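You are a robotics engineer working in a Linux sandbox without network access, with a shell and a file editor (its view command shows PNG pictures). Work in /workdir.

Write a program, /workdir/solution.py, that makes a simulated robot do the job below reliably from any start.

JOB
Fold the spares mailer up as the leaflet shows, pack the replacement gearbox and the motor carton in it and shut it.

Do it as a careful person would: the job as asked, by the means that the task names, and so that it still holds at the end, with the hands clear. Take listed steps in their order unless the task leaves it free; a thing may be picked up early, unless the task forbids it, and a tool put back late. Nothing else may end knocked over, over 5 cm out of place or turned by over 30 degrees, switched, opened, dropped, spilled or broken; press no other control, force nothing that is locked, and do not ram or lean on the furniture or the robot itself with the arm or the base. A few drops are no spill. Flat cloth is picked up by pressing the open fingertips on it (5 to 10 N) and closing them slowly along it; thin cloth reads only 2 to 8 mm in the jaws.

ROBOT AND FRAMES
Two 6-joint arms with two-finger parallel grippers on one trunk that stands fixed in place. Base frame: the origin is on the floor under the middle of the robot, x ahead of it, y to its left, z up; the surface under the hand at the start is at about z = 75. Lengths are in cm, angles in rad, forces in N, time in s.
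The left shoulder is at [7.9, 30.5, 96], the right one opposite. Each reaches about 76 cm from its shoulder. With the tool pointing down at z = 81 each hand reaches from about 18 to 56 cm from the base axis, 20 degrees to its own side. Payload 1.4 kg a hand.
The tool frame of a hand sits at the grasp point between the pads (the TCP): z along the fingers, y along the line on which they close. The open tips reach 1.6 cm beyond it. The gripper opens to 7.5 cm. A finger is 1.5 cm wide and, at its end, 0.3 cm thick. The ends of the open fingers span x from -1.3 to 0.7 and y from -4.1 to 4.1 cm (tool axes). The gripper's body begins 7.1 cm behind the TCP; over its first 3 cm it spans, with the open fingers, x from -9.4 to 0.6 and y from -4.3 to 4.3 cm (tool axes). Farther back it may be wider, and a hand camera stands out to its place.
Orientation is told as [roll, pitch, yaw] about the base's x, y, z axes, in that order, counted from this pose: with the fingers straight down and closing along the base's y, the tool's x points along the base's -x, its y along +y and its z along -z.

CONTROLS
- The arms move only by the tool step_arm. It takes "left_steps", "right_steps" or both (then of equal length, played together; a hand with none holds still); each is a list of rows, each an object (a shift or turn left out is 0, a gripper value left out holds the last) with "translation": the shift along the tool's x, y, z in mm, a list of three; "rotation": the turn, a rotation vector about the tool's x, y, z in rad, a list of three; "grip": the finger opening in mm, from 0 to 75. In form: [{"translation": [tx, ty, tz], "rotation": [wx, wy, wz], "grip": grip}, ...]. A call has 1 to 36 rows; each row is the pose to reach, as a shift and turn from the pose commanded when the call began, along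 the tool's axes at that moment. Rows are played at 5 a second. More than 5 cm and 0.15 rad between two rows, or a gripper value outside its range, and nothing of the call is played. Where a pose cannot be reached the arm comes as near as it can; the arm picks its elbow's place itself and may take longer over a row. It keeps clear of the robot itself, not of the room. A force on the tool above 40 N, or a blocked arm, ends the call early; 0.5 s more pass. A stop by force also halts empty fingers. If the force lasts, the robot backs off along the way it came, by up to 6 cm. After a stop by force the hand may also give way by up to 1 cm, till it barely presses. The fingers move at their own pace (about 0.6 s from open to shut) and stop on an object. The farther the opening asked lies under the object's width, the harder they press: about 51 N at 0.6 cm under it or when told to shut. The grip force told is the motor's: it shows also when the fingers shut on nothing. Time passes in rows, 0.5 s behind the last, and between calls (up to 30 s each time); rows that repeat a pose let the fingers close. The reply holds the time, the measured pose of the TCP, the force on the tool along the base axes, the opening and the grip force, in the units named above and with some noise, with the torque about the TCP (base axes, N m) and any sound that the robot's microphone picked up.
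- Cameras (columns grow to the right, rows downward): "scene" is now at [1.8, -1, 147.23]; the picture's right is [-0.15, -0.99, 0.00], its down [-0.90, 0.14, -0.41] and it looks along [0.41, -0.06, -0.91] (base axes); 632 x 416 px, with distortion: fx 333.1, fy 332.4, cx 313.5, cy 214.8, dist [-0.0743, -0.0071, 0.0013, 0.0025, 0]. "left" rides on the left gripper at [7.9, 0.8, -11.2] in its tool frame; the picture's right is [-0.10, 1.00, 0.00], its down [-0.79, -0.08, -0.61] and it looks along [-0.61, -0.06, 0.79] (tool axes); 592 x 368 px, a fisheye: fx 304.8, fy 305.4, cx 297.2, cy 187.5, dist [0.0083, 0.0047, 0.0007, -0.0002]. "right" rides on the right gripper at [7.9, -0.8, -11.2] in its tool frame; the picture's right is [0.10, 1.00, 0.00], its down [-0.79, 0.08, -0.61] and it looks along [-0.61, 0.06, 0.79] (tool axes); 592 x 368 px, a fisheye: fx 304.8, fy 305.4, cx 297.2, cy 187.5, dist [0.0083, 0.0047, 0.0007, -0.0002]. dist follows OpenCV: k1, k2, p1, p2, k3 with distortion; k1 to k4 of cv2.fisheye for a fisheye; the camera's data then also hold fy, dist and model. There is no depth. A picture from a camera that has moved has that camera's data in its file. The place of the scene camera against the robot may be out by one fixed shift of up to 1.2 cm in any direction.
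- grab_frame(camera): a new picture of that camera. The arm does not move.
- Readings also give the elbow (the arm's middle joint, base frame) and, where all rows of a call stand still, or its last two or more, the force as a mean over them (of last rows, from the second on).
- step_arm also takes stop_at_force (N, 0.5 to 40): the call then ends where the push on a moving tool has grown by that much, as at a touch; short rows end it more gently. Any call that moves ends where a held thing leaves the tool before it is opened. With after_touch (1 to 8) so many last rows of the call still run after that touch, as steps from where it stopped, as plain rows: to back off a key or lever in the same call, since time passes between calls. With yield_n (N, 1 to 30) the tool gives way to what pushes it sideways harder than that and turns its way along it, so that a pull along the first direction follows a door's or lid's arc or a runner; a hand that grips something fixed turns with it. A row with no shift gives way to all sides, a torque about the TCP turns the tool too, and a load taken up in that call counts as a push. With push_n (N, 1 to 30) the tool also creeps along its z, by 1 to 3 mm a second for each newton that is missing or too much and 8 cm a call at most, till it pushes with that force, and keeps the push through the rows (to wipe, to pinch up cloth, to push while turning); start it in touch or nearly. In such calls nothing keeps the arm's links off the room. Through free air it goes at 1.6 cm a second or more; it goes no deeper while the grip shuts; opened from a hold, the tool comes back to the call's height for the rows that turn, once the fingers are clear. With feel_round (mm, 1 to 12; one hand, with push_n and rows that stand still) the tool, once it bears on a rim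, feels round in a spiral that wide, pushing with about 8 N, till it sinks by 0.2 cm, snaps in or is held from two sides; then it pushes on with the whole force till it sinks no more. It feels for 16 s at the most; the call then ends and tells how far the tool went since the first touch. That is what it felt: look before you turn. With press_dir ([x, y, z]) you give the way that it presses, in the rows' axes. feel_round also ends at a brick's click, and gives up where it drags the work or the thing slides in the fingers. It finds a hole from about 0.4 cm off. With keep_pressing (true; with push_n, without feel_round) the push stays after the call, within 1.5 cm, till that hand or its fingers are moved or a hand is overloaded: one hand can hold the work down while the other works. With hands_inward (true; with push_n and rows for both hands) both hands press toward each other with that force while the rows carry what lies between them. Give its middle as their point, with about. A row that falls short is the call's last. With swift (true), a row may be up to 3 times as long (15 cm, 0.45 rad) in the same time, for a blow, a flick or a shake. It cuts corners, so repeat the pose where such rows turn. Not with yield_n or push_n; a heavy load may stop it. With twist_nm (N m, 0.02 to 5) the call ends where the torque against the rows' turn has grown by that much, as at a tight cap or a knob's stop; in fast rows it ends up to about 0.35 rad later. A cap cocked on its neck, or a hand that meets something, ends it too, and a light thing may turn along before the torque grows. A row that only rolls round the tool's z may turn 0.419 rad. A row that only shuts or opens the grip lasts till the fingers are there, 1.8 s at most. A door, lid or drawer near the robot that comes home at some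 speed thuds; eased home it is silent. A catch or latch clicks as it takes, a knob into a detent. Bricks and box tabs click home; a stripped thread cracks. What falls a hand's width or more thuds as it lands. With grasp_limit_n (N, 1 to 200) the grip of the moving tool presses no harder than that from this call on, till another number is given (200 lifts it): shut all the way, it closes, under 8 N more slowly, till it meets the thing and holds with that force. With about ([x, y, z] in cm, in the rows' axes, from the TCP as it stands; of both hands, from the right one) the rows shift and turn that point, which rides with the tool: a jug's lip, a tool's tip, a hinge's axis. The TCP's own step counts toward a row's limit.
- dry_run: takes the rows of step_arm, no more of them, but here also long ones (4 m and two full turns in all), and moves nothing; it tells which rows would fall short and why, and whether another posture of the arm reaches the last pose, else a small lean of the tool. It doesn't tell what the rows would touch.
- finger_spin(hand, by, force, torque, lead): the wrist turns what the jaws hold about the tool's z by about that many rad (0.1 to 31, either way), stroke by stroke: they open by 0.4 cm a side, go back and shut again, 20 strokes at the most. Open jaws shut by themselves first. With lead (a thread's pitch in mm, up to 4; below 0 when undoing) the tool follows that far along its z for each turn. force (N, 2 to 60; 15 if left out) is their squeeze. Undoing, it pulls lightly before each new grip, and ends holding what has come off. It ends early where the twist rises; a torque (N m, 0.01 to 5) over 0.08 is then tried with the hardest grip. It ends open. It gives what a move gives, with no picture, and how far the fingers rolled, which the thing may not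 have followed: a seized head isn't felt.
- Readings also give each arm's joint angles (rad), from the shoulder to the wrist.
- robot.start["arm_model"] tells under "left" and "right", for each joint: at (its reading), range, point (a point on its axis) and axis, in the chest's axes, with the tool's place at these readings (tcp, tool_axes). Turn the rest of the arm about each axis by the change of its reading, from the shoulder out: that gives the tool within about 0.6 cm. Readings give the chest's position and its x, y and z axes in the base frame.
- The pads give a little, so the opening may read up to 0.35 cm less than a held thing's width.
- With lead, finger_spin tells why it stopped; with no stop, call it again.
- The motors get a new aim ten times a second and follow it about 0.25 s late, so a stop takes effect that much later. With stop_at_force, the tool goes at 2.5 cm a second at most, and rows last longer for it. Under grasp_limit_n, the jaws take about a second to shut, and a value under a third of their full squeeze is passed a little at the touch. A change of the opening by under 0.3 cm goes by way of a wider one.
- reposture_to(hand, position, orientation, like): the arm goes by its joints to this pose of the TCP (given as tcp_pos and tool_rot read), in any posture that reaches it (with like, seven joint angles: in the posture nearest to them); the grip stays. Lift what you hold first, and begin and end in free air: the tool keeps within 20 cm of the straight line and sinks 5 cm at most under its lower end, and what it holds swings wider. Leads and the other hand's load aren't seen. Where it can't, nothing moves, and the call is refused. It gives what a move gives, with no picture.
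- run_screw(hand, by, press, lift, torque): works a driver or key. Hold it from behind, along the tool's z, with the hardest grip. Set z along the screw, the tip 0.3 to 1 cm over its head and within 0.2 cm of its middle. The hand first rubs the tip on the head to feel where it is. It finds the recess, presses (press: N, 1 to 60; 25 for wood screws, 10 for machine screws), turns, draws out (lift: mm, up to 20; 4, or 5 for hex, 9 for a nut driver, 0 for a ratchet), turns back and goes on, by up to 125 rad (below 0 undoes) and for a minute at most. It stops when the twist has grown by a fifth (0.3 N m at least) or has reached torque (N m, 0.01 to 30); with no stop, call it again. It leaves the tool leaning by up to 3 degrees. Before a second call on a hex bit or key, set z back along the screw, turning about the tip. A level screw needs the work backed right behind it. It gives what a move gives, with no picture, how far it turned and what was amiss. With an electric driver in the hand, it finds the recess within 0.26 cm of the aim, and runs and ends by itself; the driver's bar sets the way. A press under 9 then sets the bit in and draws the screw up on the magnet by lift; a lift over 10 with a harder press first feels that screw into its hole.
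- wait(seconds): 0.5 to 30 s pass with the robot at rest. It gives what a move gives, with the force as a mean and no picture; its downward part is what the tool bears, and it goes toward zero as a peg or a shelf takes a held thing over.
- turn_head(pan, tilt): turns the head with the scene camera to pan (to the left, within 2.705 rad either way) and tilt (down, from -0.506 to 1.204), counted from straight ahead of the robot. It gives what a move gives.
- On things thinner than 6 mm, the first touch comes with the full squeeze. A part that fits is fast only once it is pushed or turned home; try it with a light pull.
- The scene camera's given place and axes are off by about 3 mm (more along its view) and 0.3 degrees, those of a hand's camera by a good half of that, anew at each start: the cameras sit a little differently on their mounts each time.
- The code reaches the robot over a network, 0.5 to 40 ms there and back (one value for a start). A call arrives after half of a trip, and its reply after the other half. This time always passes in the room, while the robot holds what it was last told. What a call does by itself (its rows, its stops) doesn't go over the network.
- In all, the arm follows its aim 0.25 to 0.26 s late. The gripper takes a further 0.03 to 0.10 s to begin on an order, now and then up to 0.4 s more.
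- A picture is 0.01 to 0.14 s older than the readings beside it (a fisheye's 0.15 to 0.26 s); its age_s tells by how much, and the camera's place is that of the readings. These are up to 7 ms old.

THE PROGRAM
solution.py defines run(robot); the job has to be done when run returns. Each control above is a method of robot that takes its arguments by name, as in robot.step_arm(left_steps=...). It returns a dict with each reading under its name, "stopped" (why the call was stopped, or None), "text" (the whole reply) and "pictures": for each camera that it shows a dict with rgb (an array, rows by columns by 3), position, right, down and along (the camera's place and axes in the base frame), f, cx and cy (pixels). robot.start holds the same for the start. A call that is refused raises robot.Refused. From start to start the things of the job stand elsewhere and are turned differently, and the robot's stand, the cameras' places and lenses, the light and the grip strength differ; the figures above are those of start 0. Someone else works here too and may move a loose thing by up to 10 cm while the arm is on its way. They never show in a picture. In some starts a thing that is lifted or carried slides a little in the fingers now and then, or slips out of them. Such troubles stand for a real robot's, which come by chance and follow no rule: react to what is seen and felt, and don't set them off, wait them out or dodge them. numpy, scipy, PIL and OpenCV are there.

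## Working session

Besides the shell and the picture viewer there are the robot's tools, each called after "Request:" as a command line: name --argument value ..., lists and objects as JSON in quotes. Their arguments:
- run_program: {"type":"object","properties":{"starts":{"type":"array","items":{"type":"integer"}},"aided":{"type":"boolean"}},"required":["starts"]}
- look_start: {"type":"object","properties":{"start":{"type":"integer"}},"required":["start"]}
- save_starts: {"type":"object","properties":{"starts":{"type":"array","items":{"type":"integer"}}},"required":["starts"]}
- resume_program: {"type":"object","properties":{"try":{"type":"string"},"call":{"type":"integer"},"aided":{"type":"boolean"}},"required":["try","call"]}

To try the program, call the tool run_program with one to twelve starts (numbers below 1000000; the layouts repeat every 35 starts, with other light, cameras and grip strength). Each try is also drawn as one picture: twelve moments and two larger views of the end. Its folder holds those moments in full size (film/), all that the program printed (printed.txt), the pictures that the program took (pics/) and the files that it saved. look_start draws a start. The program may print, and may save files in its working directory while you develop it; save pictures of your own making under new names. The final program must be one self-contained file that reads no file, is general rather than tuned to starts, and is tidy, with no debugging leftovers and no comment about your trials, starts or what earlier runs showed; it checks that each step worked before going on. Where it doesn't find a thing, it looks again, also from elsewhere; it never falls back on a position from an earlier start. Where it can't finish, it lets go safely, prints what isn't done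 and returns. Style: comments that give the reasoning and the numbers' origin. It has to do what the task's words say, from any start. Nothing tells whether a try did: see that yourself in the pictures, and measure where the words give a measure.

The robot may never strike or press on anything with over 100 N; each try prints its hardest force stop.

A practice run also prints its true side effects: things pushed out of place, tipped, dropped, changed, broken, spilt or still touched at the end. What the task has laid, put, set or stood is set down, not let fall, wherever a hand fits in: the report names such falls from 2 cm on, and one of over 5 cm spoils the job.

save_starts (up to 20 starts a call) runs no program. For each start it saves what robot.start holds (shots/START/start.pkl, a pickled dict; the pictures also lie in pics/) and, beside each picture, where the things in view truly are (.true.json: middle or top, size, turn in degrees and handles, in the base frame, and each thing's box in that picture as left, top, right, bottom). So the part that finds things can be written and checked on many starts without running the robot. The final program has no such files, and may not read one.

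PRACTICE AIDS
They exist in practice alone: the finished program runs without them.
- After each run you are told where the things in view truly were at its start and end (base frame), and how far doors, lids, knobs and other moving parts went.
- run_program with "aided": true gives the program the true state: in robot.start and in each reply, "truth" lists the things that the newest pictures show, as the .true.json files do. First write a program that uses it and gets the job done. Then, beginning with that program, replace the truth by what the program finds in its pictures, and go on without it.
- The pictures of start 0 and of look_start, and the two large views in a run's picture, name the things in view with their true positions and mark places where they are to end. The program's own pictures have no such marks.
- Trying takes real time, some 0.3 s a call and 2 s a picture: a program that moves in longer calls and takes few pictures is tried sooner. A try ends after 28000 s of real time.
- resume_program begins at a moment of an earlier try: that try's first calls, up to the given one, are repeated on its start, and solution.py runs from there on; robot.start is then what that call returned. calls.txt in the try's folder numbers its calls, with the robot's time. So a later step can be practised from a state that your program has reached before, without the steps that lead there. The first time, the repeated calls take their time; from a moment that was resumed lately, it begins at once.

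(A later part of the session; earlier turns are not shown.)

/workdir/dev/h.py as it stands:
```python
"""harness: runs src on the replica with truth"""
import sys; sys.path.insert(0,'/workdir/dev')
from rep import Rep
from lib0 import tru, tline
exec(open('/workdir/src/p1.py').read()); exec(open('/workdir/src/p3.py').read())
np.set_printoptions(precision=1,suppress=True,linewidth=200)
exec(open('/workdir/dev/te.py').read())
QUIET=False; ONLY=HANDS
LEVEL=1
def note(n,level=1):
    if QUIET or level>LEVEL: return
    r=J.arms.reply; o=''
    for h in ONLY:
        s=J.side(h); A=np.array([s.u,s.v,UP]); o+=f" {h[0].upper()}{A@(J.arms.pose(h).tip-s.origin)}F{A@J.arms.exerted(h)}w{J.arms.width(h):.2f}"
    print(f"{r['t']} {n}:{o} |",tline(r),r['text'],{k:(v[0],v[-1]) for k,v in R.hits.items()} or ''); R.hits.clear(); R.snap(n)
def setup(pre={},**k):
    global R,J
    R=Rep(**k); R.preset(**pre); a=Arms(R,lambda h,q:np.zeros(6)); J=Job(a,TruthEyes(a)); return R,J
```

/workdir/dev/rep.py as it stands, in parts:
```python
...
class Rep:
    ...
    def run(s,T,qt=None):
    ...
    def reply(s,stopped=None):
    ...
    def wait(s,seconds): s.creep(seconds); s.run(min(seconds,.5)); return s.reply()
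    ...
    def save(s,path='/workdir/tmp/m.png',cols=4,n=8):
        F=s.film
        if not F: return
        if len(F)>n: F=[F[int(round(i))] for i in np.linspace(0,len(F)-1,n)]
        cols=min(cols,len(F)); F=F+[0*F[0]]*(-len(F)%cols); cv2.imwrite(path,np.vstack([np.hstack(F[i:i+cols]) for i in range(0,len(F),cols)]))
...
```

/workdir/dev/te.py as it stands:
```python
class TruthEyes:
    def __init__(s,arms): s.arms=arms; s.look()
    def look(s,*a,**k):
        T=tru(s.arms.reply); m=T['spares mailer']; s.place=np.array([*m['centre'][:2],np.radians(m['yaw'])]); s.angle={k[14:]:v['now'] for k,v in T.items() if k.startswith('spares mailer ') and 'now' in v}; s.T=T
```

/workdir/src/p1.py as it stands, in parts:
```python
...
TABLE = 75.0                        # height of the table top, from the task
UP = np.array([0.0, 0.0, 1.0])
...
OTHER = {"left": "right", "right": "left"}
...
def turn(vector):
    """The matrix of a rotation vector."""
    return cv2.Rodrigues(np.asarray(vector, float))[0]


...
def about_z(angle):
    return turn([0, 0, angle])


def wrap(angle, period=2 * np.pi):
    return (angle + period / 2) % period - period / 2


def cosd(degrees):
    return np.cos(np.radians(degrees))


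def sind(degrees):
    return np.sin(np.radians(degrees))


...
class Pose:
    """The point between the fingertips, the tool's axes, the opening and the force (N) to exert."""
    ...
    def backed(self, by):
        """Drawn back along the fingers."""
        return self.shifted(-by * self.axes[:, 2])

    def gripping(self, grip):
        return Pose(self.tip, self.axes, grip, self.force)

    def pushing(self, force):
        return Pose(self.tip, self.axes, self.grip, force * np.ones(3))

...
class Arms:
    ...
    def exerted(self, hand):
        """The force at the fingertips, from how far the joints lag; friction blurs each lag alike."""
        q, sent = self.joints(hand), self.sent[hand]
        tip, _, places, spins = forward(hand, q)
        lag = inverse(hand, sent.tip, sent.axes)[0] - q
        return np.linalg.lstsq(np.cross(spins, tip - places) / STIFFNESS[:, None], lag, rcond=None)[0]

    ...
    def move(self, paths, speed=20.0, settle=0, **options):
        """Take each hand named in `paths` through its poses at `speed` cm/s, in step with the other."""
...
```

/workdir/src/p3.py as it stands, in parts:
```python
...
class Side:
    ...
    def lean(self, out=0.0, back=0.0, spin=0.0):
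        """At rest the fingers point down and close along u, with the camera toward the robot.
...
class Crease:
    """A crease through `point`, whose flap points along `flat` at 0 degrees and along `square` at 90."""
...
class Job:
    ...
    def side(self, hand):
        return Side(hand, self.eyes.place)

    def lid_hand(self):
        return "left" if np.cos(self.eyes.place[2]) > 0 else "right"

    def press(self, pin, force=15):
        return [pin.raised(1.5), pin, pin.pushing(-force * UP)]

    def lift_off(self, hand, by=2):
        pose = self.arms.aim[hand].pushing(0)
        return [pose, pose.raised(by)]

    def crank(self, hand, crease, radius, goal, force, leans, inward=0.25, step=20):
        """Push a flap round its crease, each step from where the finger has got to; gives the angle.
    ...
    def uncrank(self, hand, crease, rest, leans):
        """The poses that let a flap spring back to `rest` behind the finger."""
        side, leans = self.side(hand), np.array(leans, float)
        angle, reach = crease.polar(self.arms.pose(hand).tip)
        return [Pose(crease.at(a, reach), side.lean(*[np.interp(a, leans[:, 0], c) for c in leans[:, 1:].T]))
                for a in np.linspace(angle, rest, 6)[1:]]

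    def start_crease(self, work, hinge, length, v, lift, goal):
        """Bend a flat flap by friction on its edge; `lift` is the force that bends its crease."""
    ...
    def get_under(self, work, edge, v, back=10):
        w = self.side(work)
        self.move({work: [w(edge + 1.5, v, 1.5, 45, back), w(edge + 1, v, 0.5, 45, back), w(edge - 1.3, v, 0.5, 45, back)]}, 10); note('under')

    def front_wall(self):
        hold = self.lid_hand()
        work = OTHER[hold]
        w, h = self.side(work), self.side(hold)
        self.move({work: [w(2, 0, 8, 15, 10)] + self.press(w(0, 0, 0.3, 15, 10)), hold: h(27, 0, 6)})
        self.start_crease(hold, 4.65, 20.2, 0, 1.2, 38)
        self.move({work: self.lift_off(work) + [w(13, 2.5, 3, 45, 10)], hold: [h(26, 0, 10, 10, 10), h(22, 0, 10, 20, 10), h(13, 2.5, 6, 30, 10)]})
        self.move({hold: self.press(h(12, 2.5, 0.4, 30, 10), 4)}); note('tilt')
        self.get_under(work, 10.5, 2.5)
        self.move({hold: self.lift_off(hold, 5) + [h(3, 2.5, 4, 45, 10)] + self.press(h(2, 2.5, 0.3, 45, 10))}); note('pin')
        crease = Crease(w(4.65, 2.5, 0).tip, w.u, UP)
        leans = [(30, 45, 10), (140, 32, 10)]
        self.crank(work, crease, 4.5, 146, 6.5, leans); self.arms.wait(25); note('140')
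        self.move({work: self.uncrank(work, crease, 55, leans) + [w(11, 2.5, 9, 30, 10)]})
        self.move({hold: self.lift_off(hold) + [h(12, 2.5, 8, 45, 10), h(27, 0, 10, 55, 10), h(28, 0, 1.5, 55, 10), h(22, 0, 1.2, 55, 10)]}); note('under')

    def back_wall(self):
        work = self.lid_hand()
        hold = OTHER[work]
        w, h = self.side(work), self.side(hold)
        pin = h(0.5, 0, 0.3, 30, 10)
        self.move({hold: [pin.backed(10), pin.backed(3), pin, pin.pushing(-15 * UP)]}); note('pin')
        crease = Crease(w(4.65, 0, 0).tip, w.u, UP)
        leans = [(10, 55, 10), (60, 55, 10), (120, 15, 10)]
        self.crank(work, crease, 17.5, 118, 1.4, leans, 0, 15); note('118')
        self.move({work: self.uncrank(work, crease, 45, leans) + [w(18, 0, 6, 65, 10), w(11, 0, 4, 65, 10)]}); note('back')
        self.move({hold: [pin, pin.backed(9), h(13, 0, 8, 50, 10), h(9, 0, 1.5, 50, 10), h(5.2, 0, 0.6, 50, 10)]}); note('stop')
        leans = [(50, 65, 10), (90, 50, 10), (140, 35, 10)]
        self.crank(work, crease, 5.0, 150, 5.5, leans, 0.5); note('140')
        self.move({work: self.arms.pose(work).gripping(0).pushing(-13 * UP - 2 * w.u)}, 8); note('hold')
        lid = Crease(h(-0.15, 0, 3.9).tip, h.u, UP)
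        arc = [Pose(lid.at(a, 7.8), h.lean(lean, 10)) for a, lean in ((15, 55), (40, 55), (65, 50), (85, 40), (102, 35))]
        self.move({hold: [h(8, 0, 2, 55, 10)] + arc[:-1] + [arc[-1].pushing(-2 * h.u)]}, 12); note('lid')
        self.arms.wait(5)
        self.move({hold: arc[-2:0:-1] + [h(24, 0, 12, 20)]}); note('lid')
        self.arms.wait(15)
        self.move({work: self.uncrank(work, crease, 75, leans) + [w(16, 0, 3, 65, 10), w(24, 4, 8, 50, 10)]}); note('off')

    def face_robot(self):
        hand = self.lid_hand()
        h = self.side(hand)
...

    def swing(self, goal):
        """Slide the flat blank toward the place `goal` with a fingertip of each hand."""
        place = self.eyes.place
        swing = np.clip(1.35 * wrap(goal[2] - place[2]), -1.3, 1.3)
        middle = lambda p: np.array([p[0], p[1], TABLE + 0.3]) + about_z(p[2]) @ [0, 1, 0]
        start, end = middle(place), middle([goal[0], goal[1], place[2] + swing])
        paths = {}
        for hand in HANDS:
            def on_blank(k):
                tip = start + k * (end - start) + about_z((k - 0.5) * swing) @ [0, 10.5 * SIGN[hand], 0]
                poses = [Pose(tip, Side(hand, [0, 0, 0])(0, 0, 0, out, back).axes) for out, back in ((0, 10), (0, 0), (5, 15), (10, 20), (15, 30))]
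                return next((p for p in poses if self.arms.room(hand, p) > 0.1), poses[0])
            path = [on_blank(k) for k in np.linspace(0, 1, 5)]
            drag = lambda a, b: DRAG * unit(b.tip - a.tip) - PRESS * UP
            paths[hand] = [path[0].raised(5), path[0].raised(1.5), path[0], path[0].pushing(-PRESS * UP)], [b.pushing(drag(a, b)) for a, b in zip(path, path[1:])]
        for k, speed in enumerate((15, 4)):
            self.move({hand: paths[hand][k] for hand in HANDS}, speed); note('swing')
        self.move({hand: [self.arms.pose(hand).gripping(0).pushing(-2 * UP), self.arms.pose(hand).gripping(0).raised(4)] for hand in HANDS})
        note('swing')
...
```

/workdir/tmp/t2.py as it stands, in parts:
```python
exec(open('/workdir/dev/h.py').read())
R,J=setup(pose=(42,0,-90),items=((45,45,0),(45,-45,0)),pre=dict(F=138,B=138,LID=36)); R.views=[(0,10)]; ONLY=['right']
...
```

```bash
cd /workdir && cp src/p3.py tmp/p3_v2.py && python3 - <<'E'
s=open('src/p3.py').read()
a=s.index('    def front_wall(self):'); b=s.index('    def swing(self, goal):')
new='''    def front_wall(self):
        hold = self.lid_hand()
        work = OTHER[hold]
        w, h = self.side(work), self.side(hold)
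        self.move({work: [w(2, 0, 8, 15, 10)] + self.press(w(0, 0, 0.3, 15, 10)), hold: h(27, 0, 6)})
        self.start_crease(hold, 4.65, 20.2, 0, 1.2, 38)
        self.move({work: self.lift_off(work) + [w(13, 2.5, 3, 45, 10)], hold: [h(26, 0, 10, 10, 10), h(22, 0, 10, 20, 10), h(13, 2.5, 6, 30, 10)]})
        self.move({hold: self.press(h(12, 2.5, 0.4, 30, 10), 4)}); note('tilt')
        self.get_under(work, 10.5, 2.5)
        self.move({hold: self.lift_off(hold, 5) + [h(3, 2.5, 4, 45, 10)] + self.press(h(2, 2.5, 0.3, 45, 10))}); note('pin')
        crease = Crease(w(4.65, 2.5, 0).tip, w.u, UP)
        self.crank(work, crease, 4.6, 146, 6.5, [(30, 45, 10), (100, 35, 10), (140, 42, 10)]); note('140')
        self.move({work: self.bearing(work, -15 * UP - 4 * w.u)}, 8); note('hold')

    def bearing(self, hand, force, lean=None):
        """The pose that exerts `force` where the fingertips are now."""
        return Pose(self.arms.pose(hand).tip, self.arms.aim[hand].axes if lean is None else lean, self.arms.aim[hand].grip, force)

    def back_wall(self):
        work = self.lid_hand()
        hold = OTHER[work]
        w, h = self.side(work), self.side(hold)
        self.move({work: self.lift_off(work) + [w(12, 2.5, 8, 45, 10), w(27, 2, 10, 55, 10), w(28, 2, 1.5, 55, 10), w(22, 2, 1.2, 55, 10)]}); note('under')
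        crease = Crease(w(4.65, 2, 0).tip, w.u, UP)
        leans = [(10, 55, 10), (60, 55, 10), (120, 20, 10)]
        self.crank(work, crease, 17, 108, 1.4, leans, 0, 15); note('108')
        self.move({work: self.uncrank(work, crease, 40, leans) + [w(18, 2, 5, 62, 10), w(12, 2, 2.2, 62, 10), w(8.8, 2, 1.8, 62, 10)]}); note('back')
        leans = [(30, 62, 10), (90, 55, 10), (140, 45, 10)]
        self.crank(work, crease, 4.5, 146, 9, leans, 0.1); note('140')
        self.move({work: self.bearing(work, -14 * UP - 7 * w.u), hold: self.bearing(hold, -12 * UP - 7 * h.u, h.lean(28, 10))}, 8); note('hold')
        self.arms.wait(22)
        front = Crease(h(4.65, 2.5, 0).tip, h.u, UP)
        self.move({work: self.uncrank(work, crease, 70, leans) + [w(16, 2, 3, 62, 10), w(24, 4, 8, 50, 10)],
                   hold: self.uncrank(hold, front, 70, [(90, 45, 10), (140, 28, 10)]) + [h(11, 2.5, 5, 45, 10), h(18, 4, 9, 30, 10)]}, 10); note('off')

    def hold_front(self, hand, lean=0.0, grip=0.0):
        """The pose that pinches the front wall when that faces the robot."""
        return self.side(hand)(3.5, 4.65 + 3.8 * sind(lean), 3.8, 28, lean, grip, 90)

    def face_robot(self):
        hand = self.lid_hand()
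        h = self.side(hand)
        grasp = h(-5.05, 3.5, 3.8, -6, 28, 3.5)
        self.move({hand: [h(24, 8, 18, 20, 10), h(12, 12, 24, 0, 25), h(-5, 8, 18, 0, 30), grasp.backed(5), grasp]})
        self.move({hand: grasp.gripping(0)}, settle=1); note('pinch')
        self.carry(hand, [40, 0, -np.pi / 2])
        return hand

    def carry(self, hand, goal):
        grasp, place = self.arms.aim[hand], self.eyes.place
        centre, shift = np.array([*place[:2], TABLE]), np.array([*(goal[:2] - place[:2]), 0])
        swing = wrap(goal[2] - place[2])
        self.move({hand: [Pose(centre + k * shift + about_z(k * swing) @ (grasp.tip - centre), about_z(k * swing) @ grasp.axes) for k in np.linspace(0, 1, 5)[1:]]}, settle=2); note('turned')

    def ears(self, work):
        hold = OTHER[work]
        w = self.side(work)
        self.move({hold: self.hold_front(hold).pushing(-12 * UP)}, 8)
        self.move({work: [w(20, 0, 10, 30, 20), w(17, -7.5, 2, 45, 25)]}); note('pin')
        for end, leans in ((-1, [(0, 45, 25, 0), (45, 45, 25, 0), (90, 40, 30, 0), (140, 35, 40, 0)]), (1, [(0, 30, 42, 0), (45, 30, 35, 0), (90, 35, 25, 0), (115, 35, 15, 15), (140, 35, 5, 35)])):
            crease = Crease(w(8.49, end * 4.7, 1.8).tip, w.u, -end * w.v)
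            self.move({work: [w(15, end * 7, 1.8, *leans[0][1:3]), Pose(crease.at(-35, 3.3), w.lean(*leans[0][1:])), Pose(crease.at(10, 3.2), w.lean(*leans[0][1:]))]})
            self.crank(work, crease, 3.1, 135, 1.2, leans, 0.25, 30); self.arms.wait(10); note('ear')
            self.move({work: self.uncrank(work, crease, 70, leans) + [w(15, end * 1, 2, 30, 35)]}); note('out')
        self.move({work: [w(20, 2, 4, 45, 15), w(24, 1.5, 1.5, 55, 15)]})

    def trace(self, hand, poses, most, speed=12):
        """Follow poses against a resistance: each is led by the force that the last one needed."""
        for pose in poses:
            force = self.arms.exerted(hand)
            self.move({hand: pose.pushing(force * min(0.85, most / max(np.linalg.norm(force), 0.1)))}, speed); note('  trace', 2)

    def side_wall(self, work):
        hold = OTHER[work]
        w, h = self.side(work), self.side(hold)
        held = self.arms.aim[hold]
        tilt, pivot = turn(np.radians(7) * np.cross(w.u, UP)), h(8.83, 0, 0).tip
        self.move({hold: [held.pushing(0), Pose(pivot + tilt @ (held.tip - pivot), tilt @ held.axes)]}, 8); note('tilt')
        self.move({work: [w(22.5, 1.5, 0.6, 55, 15), w(19, 1.5, 0.6, 55, 15)]}, 10); note('under')
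        self.move({hold: [held.pushing(0), held]}, 8); note('down')

        def rolling(wall, bend, out, grip, back=20, v=0.5):
            """The inner fingertip on the inner wall, 4 cm from the roll."""
            u = 8.83 + 6.3 * cosd(wall) + 3.8 * cosd(wall + bend) + 0.3 * sind(wall + bend)
            z = 6.3 * sind(wall) + 3.8 * sind(wall + bend) - 0.3 * cosd(wall + bend)
            return w(u + grip / 2 * cosd(out), v, z - grip / 2 * sind(out), out, back, grip)
        self.move({work: [rolling(20, 0, 55, 0, 15, 1.5), rolling(40, 5, 55, 0, 15, 1.5), rolling(60, 10, 50, 0, 20, 1), rolling(78, 15, 40, 0), rolling(88, 25, 30, 0)]}, 12); note('up')
        self.trace(work, [rolling(92, 45, 25, 6.5), rolling(93, 70, 22, 6.5), rolling(92, 90, 20, 6.5), rolling(90, 108, 20, 5.5),
                          rolling(90, 125, 10, 4.2), rolling(90, 140, 3, 3.2), w(7.9, 0.5, 2.5, 0, 20, 2.4)], 5)
        z = self.arms.pose(work).tip[2] - TABLE
        self.move({work: [w(8, 0.5, z + 0.1, 0, 20, 2), w(8.4, 0.5, z + 0.3, 0, 20, 0.95)]}, 5, settle=3); note('close')
        for force in (6, 12, 18):
            if "click" in self.arms.reply["text"]:
                break
            self.move({work: w(8.4, 0.5, z - 0.3, 0, 20, 0.9).pushing(-force * UP)}, 5, settle=3); note('down')
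        self.move({work: self.bearing(work, (0, 0, 0))}, 8); note('slack')
        self.move({work: w(8.4, 0.5, z, 0, 20, 3.5)}, 5, settle=3); note('open')
        self.move({work: [w(8.4, 0.5, z, 0, 20, 3.5).backed(6), w(17, 3, 10, 30, 20, 3.5)]}); note('off')

    def wing(self, work):
        w = self.side(work)
        slope = self.eyes.angle["back wall"] + self.eyes.angle["lid"]
        along, normal = sind(slope) * UP - cosd(slope) * w.v, cosd(slope) * UP + sind(slope) * w.v
        root = w(7.7, -5.3, 5.8).tip + 5 * along
        at = lambda out, ahead, *lean: Pose(root + out * w.u + ahead * normal, w.lean(*lean))
        self.move({work: [at(8, 0, 55, 15), at(7, -3, 55, 15), at(3.2, -2.5, 55, 15)]}); note('behind')
        for p in [at(3.2, 1.5, 55, 20), at(2.7, 3.5, 55, 25), at(1.3, 4.3, 55, 30), at(0, 4, 50, 35), at(-1.5, 2.8, 45, 45), at(-2.7, 1, 40, 55), at(-2.9, 0, 40, 55)]:
            self.trace(work, [p], 2); note('wing')
        self.arms.wait(12)
        self.move({work: [at(-1.5, 3, 45, 45), at(1.5, 4, 50, 35), at(6, 5, 50, 25), w(20, 3, 12, 30, 20)]}); note('out')

    def let_go(self, hand):
        grasp = self.arms.aim[hand].pushing(0)
        self.move({hand: grasp}, 8)
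        self.move({hand: grasp.gripping(3.5)}, settle=1)
        self.move({hand: grasp.gripping(3.5).backed(6)})

    def change_hands(self, hand):
        other = OTHER[hand]
        self.let_go(other)
        grasp = self.hold_front(hand, 5, 3.5)
        self.move({other: self.side(other)(18, 4, 11, 30, 20), hand: grasp.backed(6)})
        self.move({hand: grasp}, 12)
        self.move({hand: grasp.gripping(0)}, settle=1); note('pinch')

'''
open('src/p3.py','w').write(s[:a]+new+s[b:])
E
cat > tmp/t.py <<'E'
exec(open('/workdir/dev/h.py').read())
R,J=setup(pose=(37.6,1.5,-173),items=((45,45,0),(45,-45,0))); R.views=[(90,10)]
J.front_wall(); J.eyes.look(); J.back_wall(); J.eyes.look(); hold=J.face_robot(); J.eyes.look()
R.film=R.film[-8:]; R.save(n=8); R.views=[(0,60)]
for s in (OTHER[hold],hold):
    ONLY=[s]; J.ears(s); J.eyes.look(); J.side_wall(s); J.eyes.look(); R.film=[]; J.wing(s); R.save('/workdir/tmp/m2.png',n=8)
    if s!=hold: J.change_hands(s); J.eyes.look()
E
time python3 tmp/t.py 2>&1 | cut -c1-240
```

```text
6.9 butt: L[0.2 0.1 0.4]F[ -3.7  -0.3 -16.1]w0.00 R[25.1 -0.1  0. ]F[-7.6  0.  -4. ]w0.00 | M[37.59, 1.49, 75.13] -172.9 tilt0   
10.7 lift: L[0.  0.1 0.4]F[ -3.5  -0.3 -15.7]w0.00 R[19.  -0.  12.2]F[-3.6 -0.  -0.9]w0.00 | M[37.6, 1.35, 75.12] -172.9 tilt0 B=3 LID=50 T=8  
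12.7 let go: L[0.  0.1 0.4]F[ -0.3  -0.3 -15.7]w0.00 R[26.5  0.   3.2]F[-0.6 -0.2 -1.2]w0.00 | M[37.6, 1.34, 75.12] -172.9 tilt0 LID=20 T=0  
16.5 tilt: L[13.   2.5  2.9]F[ 0.2 -0.1  0.9]w0.00 R[12.3  2.3  0.4]F[-1.2 -0.2 -5.1]w0.00 | M[37.69, 0.94, 78.07] -173.1 tilt16 B=-1 LID=16  
17.9 under: L[9.3 2.7 0.6]F[-2.4 -0.6 -2.4]w0.00 R[12.2  2.3  0.4]F[-1.1 -0.2 -5. ]w0.00 | M[37.68, 1.0, 77.92] -173.1 tilt15 B=-1 LID=16  
20.9 pin: L[9.6 2.7 0.2]F[-1.5 -0.1 -0.4]w0.00 R[2.1 2.4 0.5]F[ -1.6  -0.3 -16.4]w0.00 | M[37.68, 1.43, 75.29] -173.1 tilt2 F=10 B=2 LID=20  
29.7 140: L[1.5 3.1 2.8]F[-11.6  -1.4 -15.7]w0.00 R[2.1 2.4 0.4]F[ -1.3  -0.3 -16.2]w0.00 | M[37.35, 1.32, 75.12] -172.5 tilt0 F=140 LID=19 lfe=-1 rfe=-1  
30.7 hold: L[1.5 3.1 2.9]F[ -4.5  -0.5 -15.7]w0.00 R[2.1 2.4 0.4]F[ -1.4  -0.3 -16.2]w0.00 | M[37.3, 1.32, 75.12] -172.3 tilt0 F=140 LID=19 lfe=-1 rfe=-1 lo=0  
34.3 under: L[1.7 2.8 2.9]F[ -4.4  -0.4 -15.7]w0.00 R[22.1  2.2  1. ]F[-0.4 -0.7  0.2]w0.00 | M[37.25, 1.32, 75.13] -172.2 tilt0 F=140 LID=19 lfe=-1 rfe=-1  
40.7 108: L[1.6 2.9 2.9]F[ -4.   -0.3 -15.2]w0.00 R[-0.4  2.  16.2]F[-1.4  0.  -0.8]w0.00 | M[37.17, 1.23, 75.12] -172.6 tilt0 F=140 B=68 LID=57 T=4 lfe=-1 rfe=-1  
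43.7 back: L[1.6 2.9 2.9]F[ -3.9  -0.3 -15.2]w0.00 R[8.8 2.  2.1]F[-1.6 -0.8 -1. ]w0.00 | M[37.15, 1.22, 75.13] -172.6 tilt0 F=140 B=31 LID=28 lfe=-1 rfe=-1  
50.9 140: L[1.7 3.1 2.9]F[ -4.   -0.5 -15.5]w0.00 R[1.8 2.1 2.8]F[-13.7  -1.3 -17.9]w0.00 | M[36.88, 1.23, 75.12] -172.4 tilt0 F=140 B=140 LID=-25 T=-0 lfe=-1 lbe=-1 rbe=-1  
51.9 hold: L[1.5 3.1 2.9]F[ -6.1  -0.4 -12.2]w0.00 R[1.9 2.1 2.9]F[ -7.7  -0.3 -14.4]w0.00 | M[36.85, 1.16, 75.12] -171.9 tilt0 F=140 B=140 LID=-39 lfe=-1 lbe=-1 rbe=-1  
56.4 off: L[17.7  4.2  8.9]F[2.4 0.2 2.4]w0.00 R[23.8  4.   7.9]F[1.7 0.7 1. ]w0.00 | M[36.99, 1.32, 75.13] -172.0 tilt0 F=86 B=83 LID=-15 lfe=-1 lbe=-1 rbe=-1  
61.4 pinch: L[17.7  3.8  8.9]F[2.3 0.2 2.4]w0.00 R[-5.1  3.7  3.9]F[-0.1 -0.6 -0.8]w0.14 | M[36.98, 1.35, 75.13] -172.1 tilt0 F=84 B=83 LID=-15 lfe=-1 lbe=-1 rbe=-1  
64.6 turned: L[17.7  3.8  8.9]F[2.3 0.2 2.4]w0.00 R[4.5 2.5 3.9]F[-0.4  0.4 -0.4]w0.14 | M[40.24, 0.17, 75.15] -90.4 tilt0 F=83 B=81 LID=-15 lfe=-1 lbe=-1 rbe=-1  
67.4 pin: L[17.  -7.2  1.8]F[-0.2 -0.2  0.8]w0.00 | M[39.89, -1.14, 75.11] -90.3 tilt0 F=91 B=81 LID=-15 rfe=-1 lbe=-1 ri=0 lw=-1 rw=1  
72.1 ear: L[ 6.4 -2.5  2. ]F[-0.9 -1.4 -1.4]w0.00 | M[39.68, -1.95, 75.1] -91.4 tilt0 F=92 B=81 LID=-15 T=-1 rfe=-1 rbe=0 ri=0 lw=-1 rw=1  
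73.9 out: L[14.6 -1.   2. ]F[2.  1.2 2. ]w0.00 | M[39.62, -2.16, 75.1] -91.6 tilt0 F=92 B=81 LID=-15 T=-1 rfe=-1 rbe=1 ri=0 lw=-1 rw=1  
79.8 ear: L[6.4 2.8 1.8]F[-0.6  0.5 -0.6]w0.00 | M[39.47, -2.65, 75.1] -92.3 tilt0 F=93 B=81 LID=-15 T=-1 rfe=-1 lbe=-1 rbe=1 rt=-1 lw=-1 rw=1  
82.2 out: L[14.8  1.2  1.8]F[1.6 0.8 2.4]w0.00 | M[39.42, -2.8, 75.1] -92.5 tilt0 F=93 B=81 LID=-15 T=-1 lfe=-1 rfe=-1 lbe=-1 rbe=1 rt=-1 lw=-1 rw=1  
85.2 tilt: L[27.   1.7  1.4]F[0.1 0.4 0.6]w0.00 | M[40.05, -0.95, 76.46] -92.3 tilt7 F=90 B=83 LID=-15 T=-1 lfe=-1 rfe=-1 lbe=-1 rbe=1 ro=5 rt=2 li=0 lw=-1 rw=1  
86.6 under: L[19.5  1.4  0.5]F[-3.1 -1.  -1.7]w0.00 | M[40.74, -0.57, 76.7] -91.7 tilt8 F=89 B=84 LID=-15 T=-1 lfe=-1 rfe=-1 lbe=-1 rbe=1 lo=2 ro=5 lt=1 rt=3 li=1 ri=0 lw=-1 rw=1  
88.0 down: L[19.3  1.5  0.4]F[-1.6 -0.6 -0.5]w0.00 | M[40.59, 0.65, 75.57] -91.5 tilt3 F=89 B=83 LID=-15 T=-1 lfe=-1 rfe=-1 lbe=-1 rbe=1 lo=5 ro=3 lt=13 rt=0 li=20 ri=0 lw=-1 rw=1  
90.4 up: L[15.8  1.8  4.9]F[-13.1   2.2   9.1]w0.00 | M[40.78, -2.03, 77.99] -90.5 tilt22 F=109 B=84 LID=-16 T=-0 lfe=-3 rfe=-3 lbe=-1 rbe=1 lo=6 ro=5 lt=79 rt=1 li=8 ri=1 lw=-1 rw=1  
96.6 close: L[13.1  1.6  3.9]F[-7.5 -0.3 -2. ]w0.90 | M[39.75, -3.66, 75.32] -93.6 tilt1 F=91 B=83 LID=-15 T=-1 lfe=7 rfe=-1 rbe=1 lo=-6 ro=2 lt=99 li=23 rw=0  
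98.2 down: L[13.9  2.2  3.9]F[ -7.1  -1.3 -11.8]w0.84 | M[39.27, -2.88, 75.42] -93.1 tilt2 F=92 B=83 LID=-15 T=-0 lfe=10 rfe=-0 rbe=0 lo=-8 ro=2 lt=98 li=26  
99.8 down: L[14.7  2.7  3.5]F[ -7.   -0.5 -16.3]w0.83 | M[38.83, -2.13, 75.42] -92.8 tilt2 F=93 B=83 LID=-14 T=-0 lfe=12 lo=-9 ro=2 lt=98 li=26  
101.4 down: L[15.7  3.5  2.8]F[ -6.7   0.8 -18.8]w0.83 | M[38.29, -1.35, 75.35] -91.8 tilt2 F=94 B=83 LID=-14 lfe=15 lo=-7 ro=2 lt=101 li=22 ri=-1  
102.6 slack: L[16.8  3.9  2.6]F[-2.2 -0.3 -0.6]w0.89 | M[38.07, -1.02, 75.21] -91.3 tilt1 F=94 B=84 LID=-14 lfe=2 lo=-2 ro=1 lt=88 li=19 ri=-0  
105.2 open: L[9.4 0.9 3.7]F[-1.4 -0.1  0.3]w3.51 | M[38.26, -3.23, 75.11] -91.2 tilt0 F=95 B=82 LID=-15 lo=1 lt=108 rt=0 li=30  
107.0 off: L[17.   3.1  9.8]F[-0.1 -0.   1.1]w3.50 | M[38.17, -3.44, 75.11] -91.5 tilt0 F=95 B=82 LID=-15 T=-0 rfe=-0 rbe=0 lt=63 li=12  
108.6 behind: L[10.7 -9.4  9.5]F[-0.1 -0.7 -0.3]w0.00 | M[38.12, -3.53, 75.11] -91.6 tilt0 F=95 B=82 LID=-15 T=-0 rfe=-1 rbe=1 lt=63 li=12  
109.4 wing: L[11.2 -6.2 10.8]F[-0.8 -0.5 -0.2]w0.00 | M[38.12, -3.66, 75.3] -91.7 tilt2 F=97 B=93 LID=-12 rfe=-1 rbe=1 lt=63 li=12 lw=3  
110.0 wing: L[11.1 -4.5 11.2]F[-2.2 -0.4  0.3]w0.00 | M[38.12, -3.71, 75.41] -91.9 tilt4 F=98 B=95 LID=-13 T=-0 rfe=-1 rbe=1 lt=63 li=12 lw=17  
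110.6 wing: L[ 9.5 -3.6 11.7]F[-3.4 -0.7  0.3]w0.00 | M[38.14, -3.75, 75.38] -92.0 tilt3 F=98 B=91 LID=-13 rfe=-1 rbe=1 lt=63 li=12 lw=52  
111.2 wing: L[ 8.1 -3.8 11.6]F[-2.5 -0.5  0.4]w0.00 | M[38.16, -3.76, 75.21] -92.2 tilt1 F=96 B=89 LID=-13 rfe=-1 rbe=1 lt=63 li=12 lw=86 rw=0  
112.0 wing: L[ 6.7 -5.1 11.6]F[-4.3 -2.1 -1.1]w0.00 | M[38.17, -3.84, 75.13] -92.1 tilt0 F=94 B=85 LID=-14 rfe=-1 rbe=1 lt=63 li=12 lw=117 rw=0  
112.8 wing: L[ 5.2 -6.7 11.3]F[-3.1 -2.6 -2.2]w0.00 | M[38.06, -4.27, 75.11] -92.1 tilt0 F=95 B=72 LID=-16 rfe=-1 rbe=1 lt=63 li=12 lw=127 rw=0  
113.4 wing: L[ 4.8 -7.5 10.8]F[-2.7 -2.3 -2.4]w0.00 | M[37.95, -4.54, 75.11] -92.3 tilt0 F=95 B=65 LID=-17 rfe=-1 rbe=1 lt=63 li=12 lw=126 rw=0  
116.1 out: L[19.6  2.8 12.1]F[1.6 0.6 1.1]w0.00 | M[37.85, -4.69, 75.1] -92.7 tilt0 F=95 B=75 LID=-15 rfe=-1 rbe=1 lt=62 li=12 lw=77 rw=1  
123.9 pinch: L[3.7 5.2 3.8]F[-0.2 -0.6 -1. ]w0.00 | M[39.82, -2.71, 75.13] -92.7 tilt0 F=86 B=76 LID=-15 rfe=-1 rbe=1 lt=62 li=12 lw=77 rw=1  
126.5 pin: R[17.  -7.2  1.8]F[-0.2 -0.3  0.8]w0.00 | M[39.83, -2.71, 75.13] -92.7 tilt0 F=86 B=76 LID=-15 rfe=-1 rbe=1 lt=62 li=12 lw=77 rw=1  
132.0 ear: R[ 6.9 -3.4  2.1]F[-1.9 -1.2 -1.2]w0.00 | M[39.18, 3.51, 75.31] -98.5 tilt1 F=92 B=78 LID=-16 rfe=-0 rbe=10 lo=1 lt=62 li=12 lw=76 rw=1  
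133.8 out: R[14.7 -0.9  1.9]F[2.  0.9 2.2]w0.00 | M[39.42, 3.48, 75.14] -100.1 tilt0 F=88 B=77 LID=-16 rfe=-0 rbe=1 lt=62 li=12 lw=76 rw=1  
139.7 ear: R[6.4 2.8 1.8]F[-0.7  0.5 -0.7]w0.00 | M[39.46, 3.47, 75.14] -100.1 tilt0 F=88 B=77 LID=-16 rfe=-0 rbe=1 lt=62 li=12 lw=76 rw=1  {'plate right': (134.2, 134.4)}
142.1 out: R[14.8  1.2  1.8]F[1.8 1.2 2.9]w0.00 | M[39.47, 3.47, 75.15] -100.1 tilt0 F=88 B=77 LID=-16 rfe=-0 rbe=1 lt=62 li=12 lw=76 rw=1  
145.1 tilt: R[30.  -3.   1.4]F[0.1 0.3 0.7]w0.00 | M[40.4, 2.56, 75.65] -96.7 tilt6 F=86 B=76 LID=-15 rfe=-0 rbe=1 lt=62 li=12 lw=76 rw=1  
146.9 under: R[19.   1.4  0.8]F[-2.4 -0.9 -1.6]w0.00 | M[41.64, 5.1, 75.65] -97.5 tilt6 F=86 B=74 LID=-15 rfe=-0 rbe=1 ro=1 lt=62 li=12 lw=76 rw=1  
148.3 down: R[19.   1.4  0.8]F[-2.3 -0.8 -1.6]w0.00 | M[41.64, 5.09, 75.63] -97.4 tilt6 F=86 B=74 LID=-15 rfe=-0 rbe=1 ro=1 lt=62 li=12 lw=76 rw=1  
150.7 up: R[8.6 0.6 9.5]F[-1.2 -0.2 -0.7]w0.00 | M[43.71, 10.12, 76.62] -97.6 tilt8 F=82 B=77 LID=-15 lfe=0 lbe=1 rbe=1 lo=4 ro=5 lt=62 rt=23 li=12 ri=51 lw=76 rw=1  
157.1 close: R[9.6 0.1 5.1]F[-1.5  0.2 -0.4]w0.95 | M[45.55, 17.06, 75.13] -97.4 tilt0 F=81 B=75 LID=-15 lfe=0 lbe=1 rbe=1 lt=61 rt=7 li=11 ri=24 lw=76 rw=1  {'hands': (151.6, 157.1)}
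158.7 down: R[9.5 0.2 5. ]F[-1.6 -0.7 -9.4]w0.90 | M[45.55, 17.06, 75.13] -97.4 tilt0 F=81 B=75 LID=-15 lfe=0 lbe=1 rbe=1 lt=61 rt=7 li=11 ri=24 lw=76 rw=1  {'hands': (157.1, 158.7)}
160.3 down: R[9.9 0.5 4.3]F[ -0.7  -0.4 -12. ]w0.90 | M[45.55, 17.06, 75.13] -97.4 tilt0 F=81 B=75 LID=-15 lfe=0 lbe=1 rbe=1 lt=61 rt=7 li=11 ri=24 lw=76 rw=1  {'hands': (158.7, 160.3)}
161.9 down: R[9.9 0.5 4.3]F[ -0.6  -0.2 -18. ]w0.90 | M[45.55, 17.06, 75.13] -97.4 tilt0 F=81 B=75 LID=-15 lfe=0 lbe=1 rbe=1 lt=61 rt=7 li=11 ri=24 lw=76 rw=1  {'hands': (160.3, 161.9)}
163.1 slack: R[10.   0.6  4.1]F[ 0.1 -0.5  0.4]w0.90 | M[45.55, 17.06, 75.13] -97.4 tilt0 F=81 B=75 LID=-15 lfe=0 lbe=1 rbe=1 lt=61 rt=7 li=11 ri=24 lw=76 rw=1  {'hands': (161.9, 162.6)}
164.5 open: R[9.9 0.5 4.5]F[-1.4  0.3  0.5]w3.50 | M[45.55, 17.06, 75.13] -97.4 tilt0 F=81 B=75 LID=-15 lfe=0 lbe=1 rbe=1 lt=61 rt=7 li=11 ri=24 lw=76 rw=1  {'hands': (163.2, 164.5)}
166.3 off: R[17.1  3.1  9.8]F[0.  0.2 1.3]w3.50 | M[45.55, 17.06, 75.13] -97.4 tilt0 F=81 B=75 LID=-15 lfe=0 lbe=1 rbe=1 lt=61 rt=7 li=11 ri=24 lw=76 rw=1  
168.3 behind: R[10.7 -9.8  9.2]F[ 0.1 -0.2 -0.6]w0.00 | M[45.4, 17.83, 75.13] -97.0 tilt0 F=81 B=76 LID=-15 lfe=0 lbe=1 rbe=1 lt=61 rt=7 li=11 ri=24 lw=76 rw=1  
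169.1 wing: R[11.4 -6.5 10.2]F[-1.4 -1.  -0.6]w0.00 | M[43.93, 18.67, 75.33] -102.7 tilt1 F=81 B=77 LID=-15 lfe=0 lbe=1 rbe=1 lo=1 lt=61 rt=7 li=11 ri=24 lw=76 rw=1  {'hands': (168.9, 169.1)}
169.7 wing: R[11.9 -6.4 11.6]F[-6.6 -1.9 -3. ]w0.00 | M[43.73, 18.71, 75.34] -103.5 tilt1 F=81 B=77 LID=-15 lfe=0 lbe=1 rbe=1 lo=1 ro=-1 lt=61 rt=7 li=11 ri=24 lw=76 rw=1  {'hands': (169.1, 169.7)}
170.3 wing: R[12.1 -7.  12.4]F[-16.3  -7.   -9. ]w0.00 | M[43.77, 18.72, 75.13] -103.3 tilt0 F=81 B=77 LID=-15 lfe=0 lbe=1 rbe=1 lt=61 rt=7 li=11 ri=24 lw=76 rw=1  {'hands': (169.7, 170.3)}
170.9 wing: R[12.2 -7.8 12.7]F[-21.1 -13.  -14.5]w0.00 | M[43.77, 18.72, 75.13] -103.3 tilt0 F=81 B=77 LID=-15 lfe=0 lbe=1 rbe=1 lt=61 rt=7 li=11 ri=24 lw=76 rw=1  {'hands': (170.3, 170.9)}
171.7 wing: R[12.2 -9.4 13.8]F[-25.9 -25.1 -21.1]w0.00 | M[43.77, 18.72, 75.13] -103.3 tilt0 F=81 B=77 LID=-15 lfe=0 lbe=1 rbe=1 lt=61 rt=7 li=11 ri=24 lw=76 rw=1  {'hands': (170.9, 171.7)}
172.5 wing: R[ 12.  -10.6  15. ]F[-24.9 -34.8 -22.4]w0.00 | M[43.77, 18.72, 75.13] -103.3 tilt0 F=81 B=77 LID=-15 lfe=0 lbe=1 rbe=1 lt=61 rt=7 li=11 ri=24 lw=76 rw=1  {'hands': (171.7, 172.5)}
173.1 wing: R[ 11.5 -10.8  14.8]F[-26.7 -37.8 -24.6]w0.00 | M[43.77, 18.72, 75.13] -103.3 tilt0 F=81 B=76 LID=-15 lfe=0 lbe=1 rbe=1 lt=61 rt=7 li=11 ri=24 lw=76 rw=1  {'hands': (172.5, 173.1)}
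175.8 out: R[19.8  2.8 12.1]F[1.  0.  0.3]w0.00 | M[43.77, 18.72, 75.13] -103.3 tilt0 F=81 B=76 LID=-15 lfe=0 lbe=1 rbe=1 lt=61 rt=7 li=11 ri=24 lw=76 rw=1  {'hands': (173.1, 174.6)}
real	0m38.055s
user	0m38.079s
sys	0m0.087s
```

View /workdir/tmp/m.png

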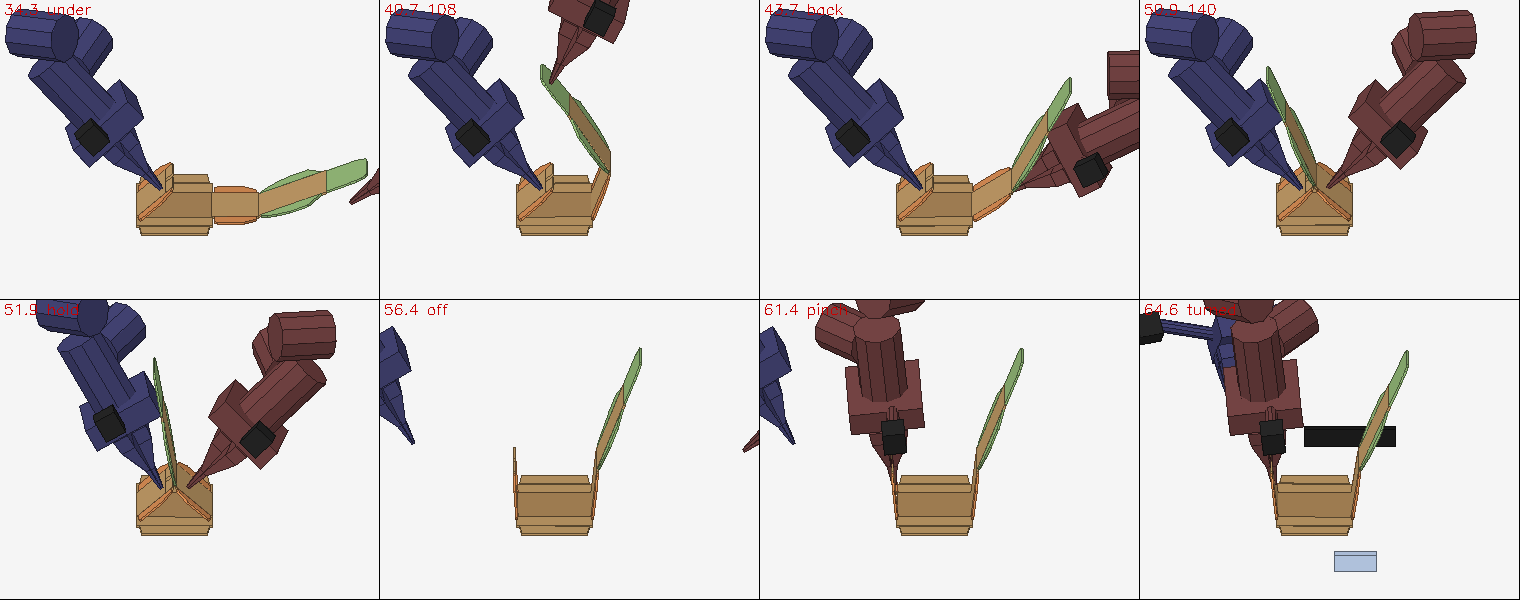

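```bash
cd /workdir && cat > tmp/t2.py <<'E'
exec(open('/workdir/dev/h.py').read())
for fr in (102,50,25):
    R,J=setup(pose=(40,0,-90),items=((45,45,0),(45,-45,0)),pre=dict(F=84,B=83,LID=-15)); R.views=[(0,10)]; ONLY=['right']
    R.m.actuator('rightg').forcerange=[-fr,fr]
    g=J.hold_front('right',6,3.5); J.move({'right':[g.backed(6),g]}); J.move({'right':g.gripping(0)},settle=1); note('pinch')
    J.move({'right':J.hold_front('right').pushing(-12*UP)},8); note('press')
    for k in range(3): R.run(2); J.arms.wait(.5); note('w')
E
time python3 tmp/t2.py 2>&1 | cut -c1-140
```

```text
4.7 pinch: R[3.7 5.1 3.8]F[-0.3 -0.2 -0.6]w0.14 | M[40.03, -0.17, 75.16] -92.8 tilt0 F=85 B=82 LID=-15  
5.9 press: R[4.6 4.7 3.7]F[ -1.6  -0.  -13.8]w0.14 | M[40.03, -0.83, 75.11] -90.8 tilt0 F=90 B=81 LID=-16  
8.4 w: R[5.5 4.9 3.8]F[ -3.4  -0.4 -16.1]w0.13 | M[39.72, -1.7, 75.1] -90.9 tilt0 F=92 B=81 LID=-16 rfe=-0 rbe=1 lw=-1 rw=1  
10.9 w: R[5.8 5.  3.8]F[ -4.1  -0.5 -17. ]w0.13 | M[39.57, -2.07, 75.1] -91.3 tilt0 F=92 B=81 LID=-16 rfe=-1 rbe=1 lw=-1 rw=1  
13.4 w: R[6.1 5.2 3.8]F[ -4.5  -0.6 -17.7]w0.14 | M[39.46, -2.34, 75.1] -91.6 tilt0 F=92 B=81 LID=-16 T=-0 rfe=-1 lbe=-0 rbe=1 lw=-1 rw=1  
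4.7 pinch: R[3.7 5.1 3.8]F[-0.3 -0.2 -0.6]w0.17 | M[40.03, -0.17, 75.16] -92.8 tilt0 F=85 B=82 LID=-15  
5.9 press: R[4.2 4.7 3.8]F[ -1.3   0.1 -13.3]w0.18 | M[40.1, -0.5, 75.12] -91.3 tilt0 F=90 B=82 LID=-15  
8.4 w: R[5.1 4.6 3.8]F[ -3.1   0.1 -14.9]w0.16 | M[40.06, -1.29, 75.12] -89.7 tilt0 F=90 B=82 LID=-15  
10.9 w: R[5.5 4.6 3.7]F[ -3.8   0.  -15.7]w0.16 | M[40.01, -1.68, 75.12] -89.9 tilt0 F=90 B=82 LID=-15 lw=-1 rw=1  
13.4 w: R[5.8 4.6 3.7]F[ -4.2   0.  -16.1]w0.16 | M[40.0, -1.93, 75.12] -90.1 tilt0 F=90 B=82 LID=-15 rfe=-1 lbe=-0 rbe=1 lw=-1 rw=1  
4.7 pinch: R[3.8 5.2 3.8]F[-0.3 -0.3 -0.6]w0.20 | M[39.97, -0.17, 75.15] -92.6 tilt0 F=85 B=82 LID=-15  
5.9 press: R[4.  4.8 3.7]F[ -1.   -0.  -13.1]w0.19 | M[39.96, -0.38, 75.12] -92.1 tilt0 F=90 B=82 LID=-15  
8.4 w: R[4.6 4.8 3.7]F[ -2.1  -0.1 -14.1]w0.20 | M[39.94, -0.85, 75.12] -91.0 tilt0 F=90 B=82 LID=-15  
10.9 w: R[5.  4.7 3.7]F[ -2.9   0.1 -14.6]w0.19 | M[39.93, -1.2, 75.12] -90.2 tilt0 F=90 B=82 LID=-15  
13.4 w: R[5.4 4.7 3.7]F[ -3.6   0.2 -15.2]w0.21 | M[39.92, -1.53, 75.11] -89.5 tilt0 F=90 B=81 LID=-16  
real	0m8.916s
user	0m9.064s
sys	0m0.057s
```

```bash
cd /workdir && cat > tmp/t2.py <<'E'
exec(open('/workdir/dev/h.py').read())
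for ns,ms,imp in ((0,1,10),(0,1,100),(4,10,10),(20,1,10)):
    R,J=setup(pose=(40,0,-90),items=((45,45,0),(45,-45,0)),pre=dict(F=84,B=83,LID=-15)); R.views=[(0,10)]; ONLY=['right']
    R.m.opt.noslip_iterations=ns; R.m.opt.impratio=imp
    R.m.dof_armature[:22]*=ms
    print(ns,ms,imp)
    g=J.hold_front('right',6,3.5); J.move({'right':[g.backed(6),g]}); J.move({'right':g.gripping(0)},settle=1)
    J.move({'right':J.hold_front('right').pushing(-12*UP)},8); note('press')
    R.run(6); J.arms.wait(.5); note('w'); print(np.abs(R.d.qvel).max(), R.d.ncon)
E
time python3 tmp/t2.py 2>&1 | cut -c1-140
```

```text
0 1 10
5.9 press: R[3.8 4.7 3.7]F[ -0.4   0.3 -12. ]w0.14 | M[39.98, -0.04, 75.13] -90.9 tilt0 F=90 B=82 LID=-15  
12.4 w: R[3.9 4.8 3.3]F[ 0.2  0.5 -9.7]w0.14 | M[39.85, -0.09, 75.13] -90.2 tilt0 F=90 B=82 LID=-16  
0.09514607964308286 23
0 1 100
5.9 press: R[3.7 4.8 3.7]F[ -0.4   0.1 -12.2]w0.14 | M[39.98, 0.05, 75.13] -90.8 tilt0 F=90 B=82 LID=-15  
12.4 w: R[3.7 4.8 3.7]F[ -0.4   0.  -12.1]w0.14 | M[39.9, 0.07, 75.13] -90.2 tilt0 F=90 B=82 LID=-15  
0.046176478012279296 23
4 10 10
5.9 press: R[4.5 4.7 3.7]F[ -1.4   0.  -13.6]w0.14 | M[40.02, -0.73, 75.11] -90.8 tilt0 F=90 B=81 LID=-16  
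12.4 w: R[5.8 5.1 3.8]F[ -4.1  -0.6 -17. ]w0.13 | M[39.52, -2.02, 75.11] -91.2 tilt0 F=92 B=81 LID=-16  
0.14986725633598008 19
20 1 10
5.9 press: R[3.9 4.5 3.7]F[ -0.4   0.3 -12.3]w0.15 | M[40.25, -0.23, 75.11] -91.1 tilt0 F=89 B=81 LID=-16  
12.4 w: R[4.9 4.6 3.7]F[ -2.4  -0.  -14.5]w0.12 | M[40.04, -1.09, 75.11] -90.2 tilt0 F=91 B=81 LID=-16  
0.16934556695246128 19
real	0m9.905s
user	0m10.071s
sys	0m0.036s
```

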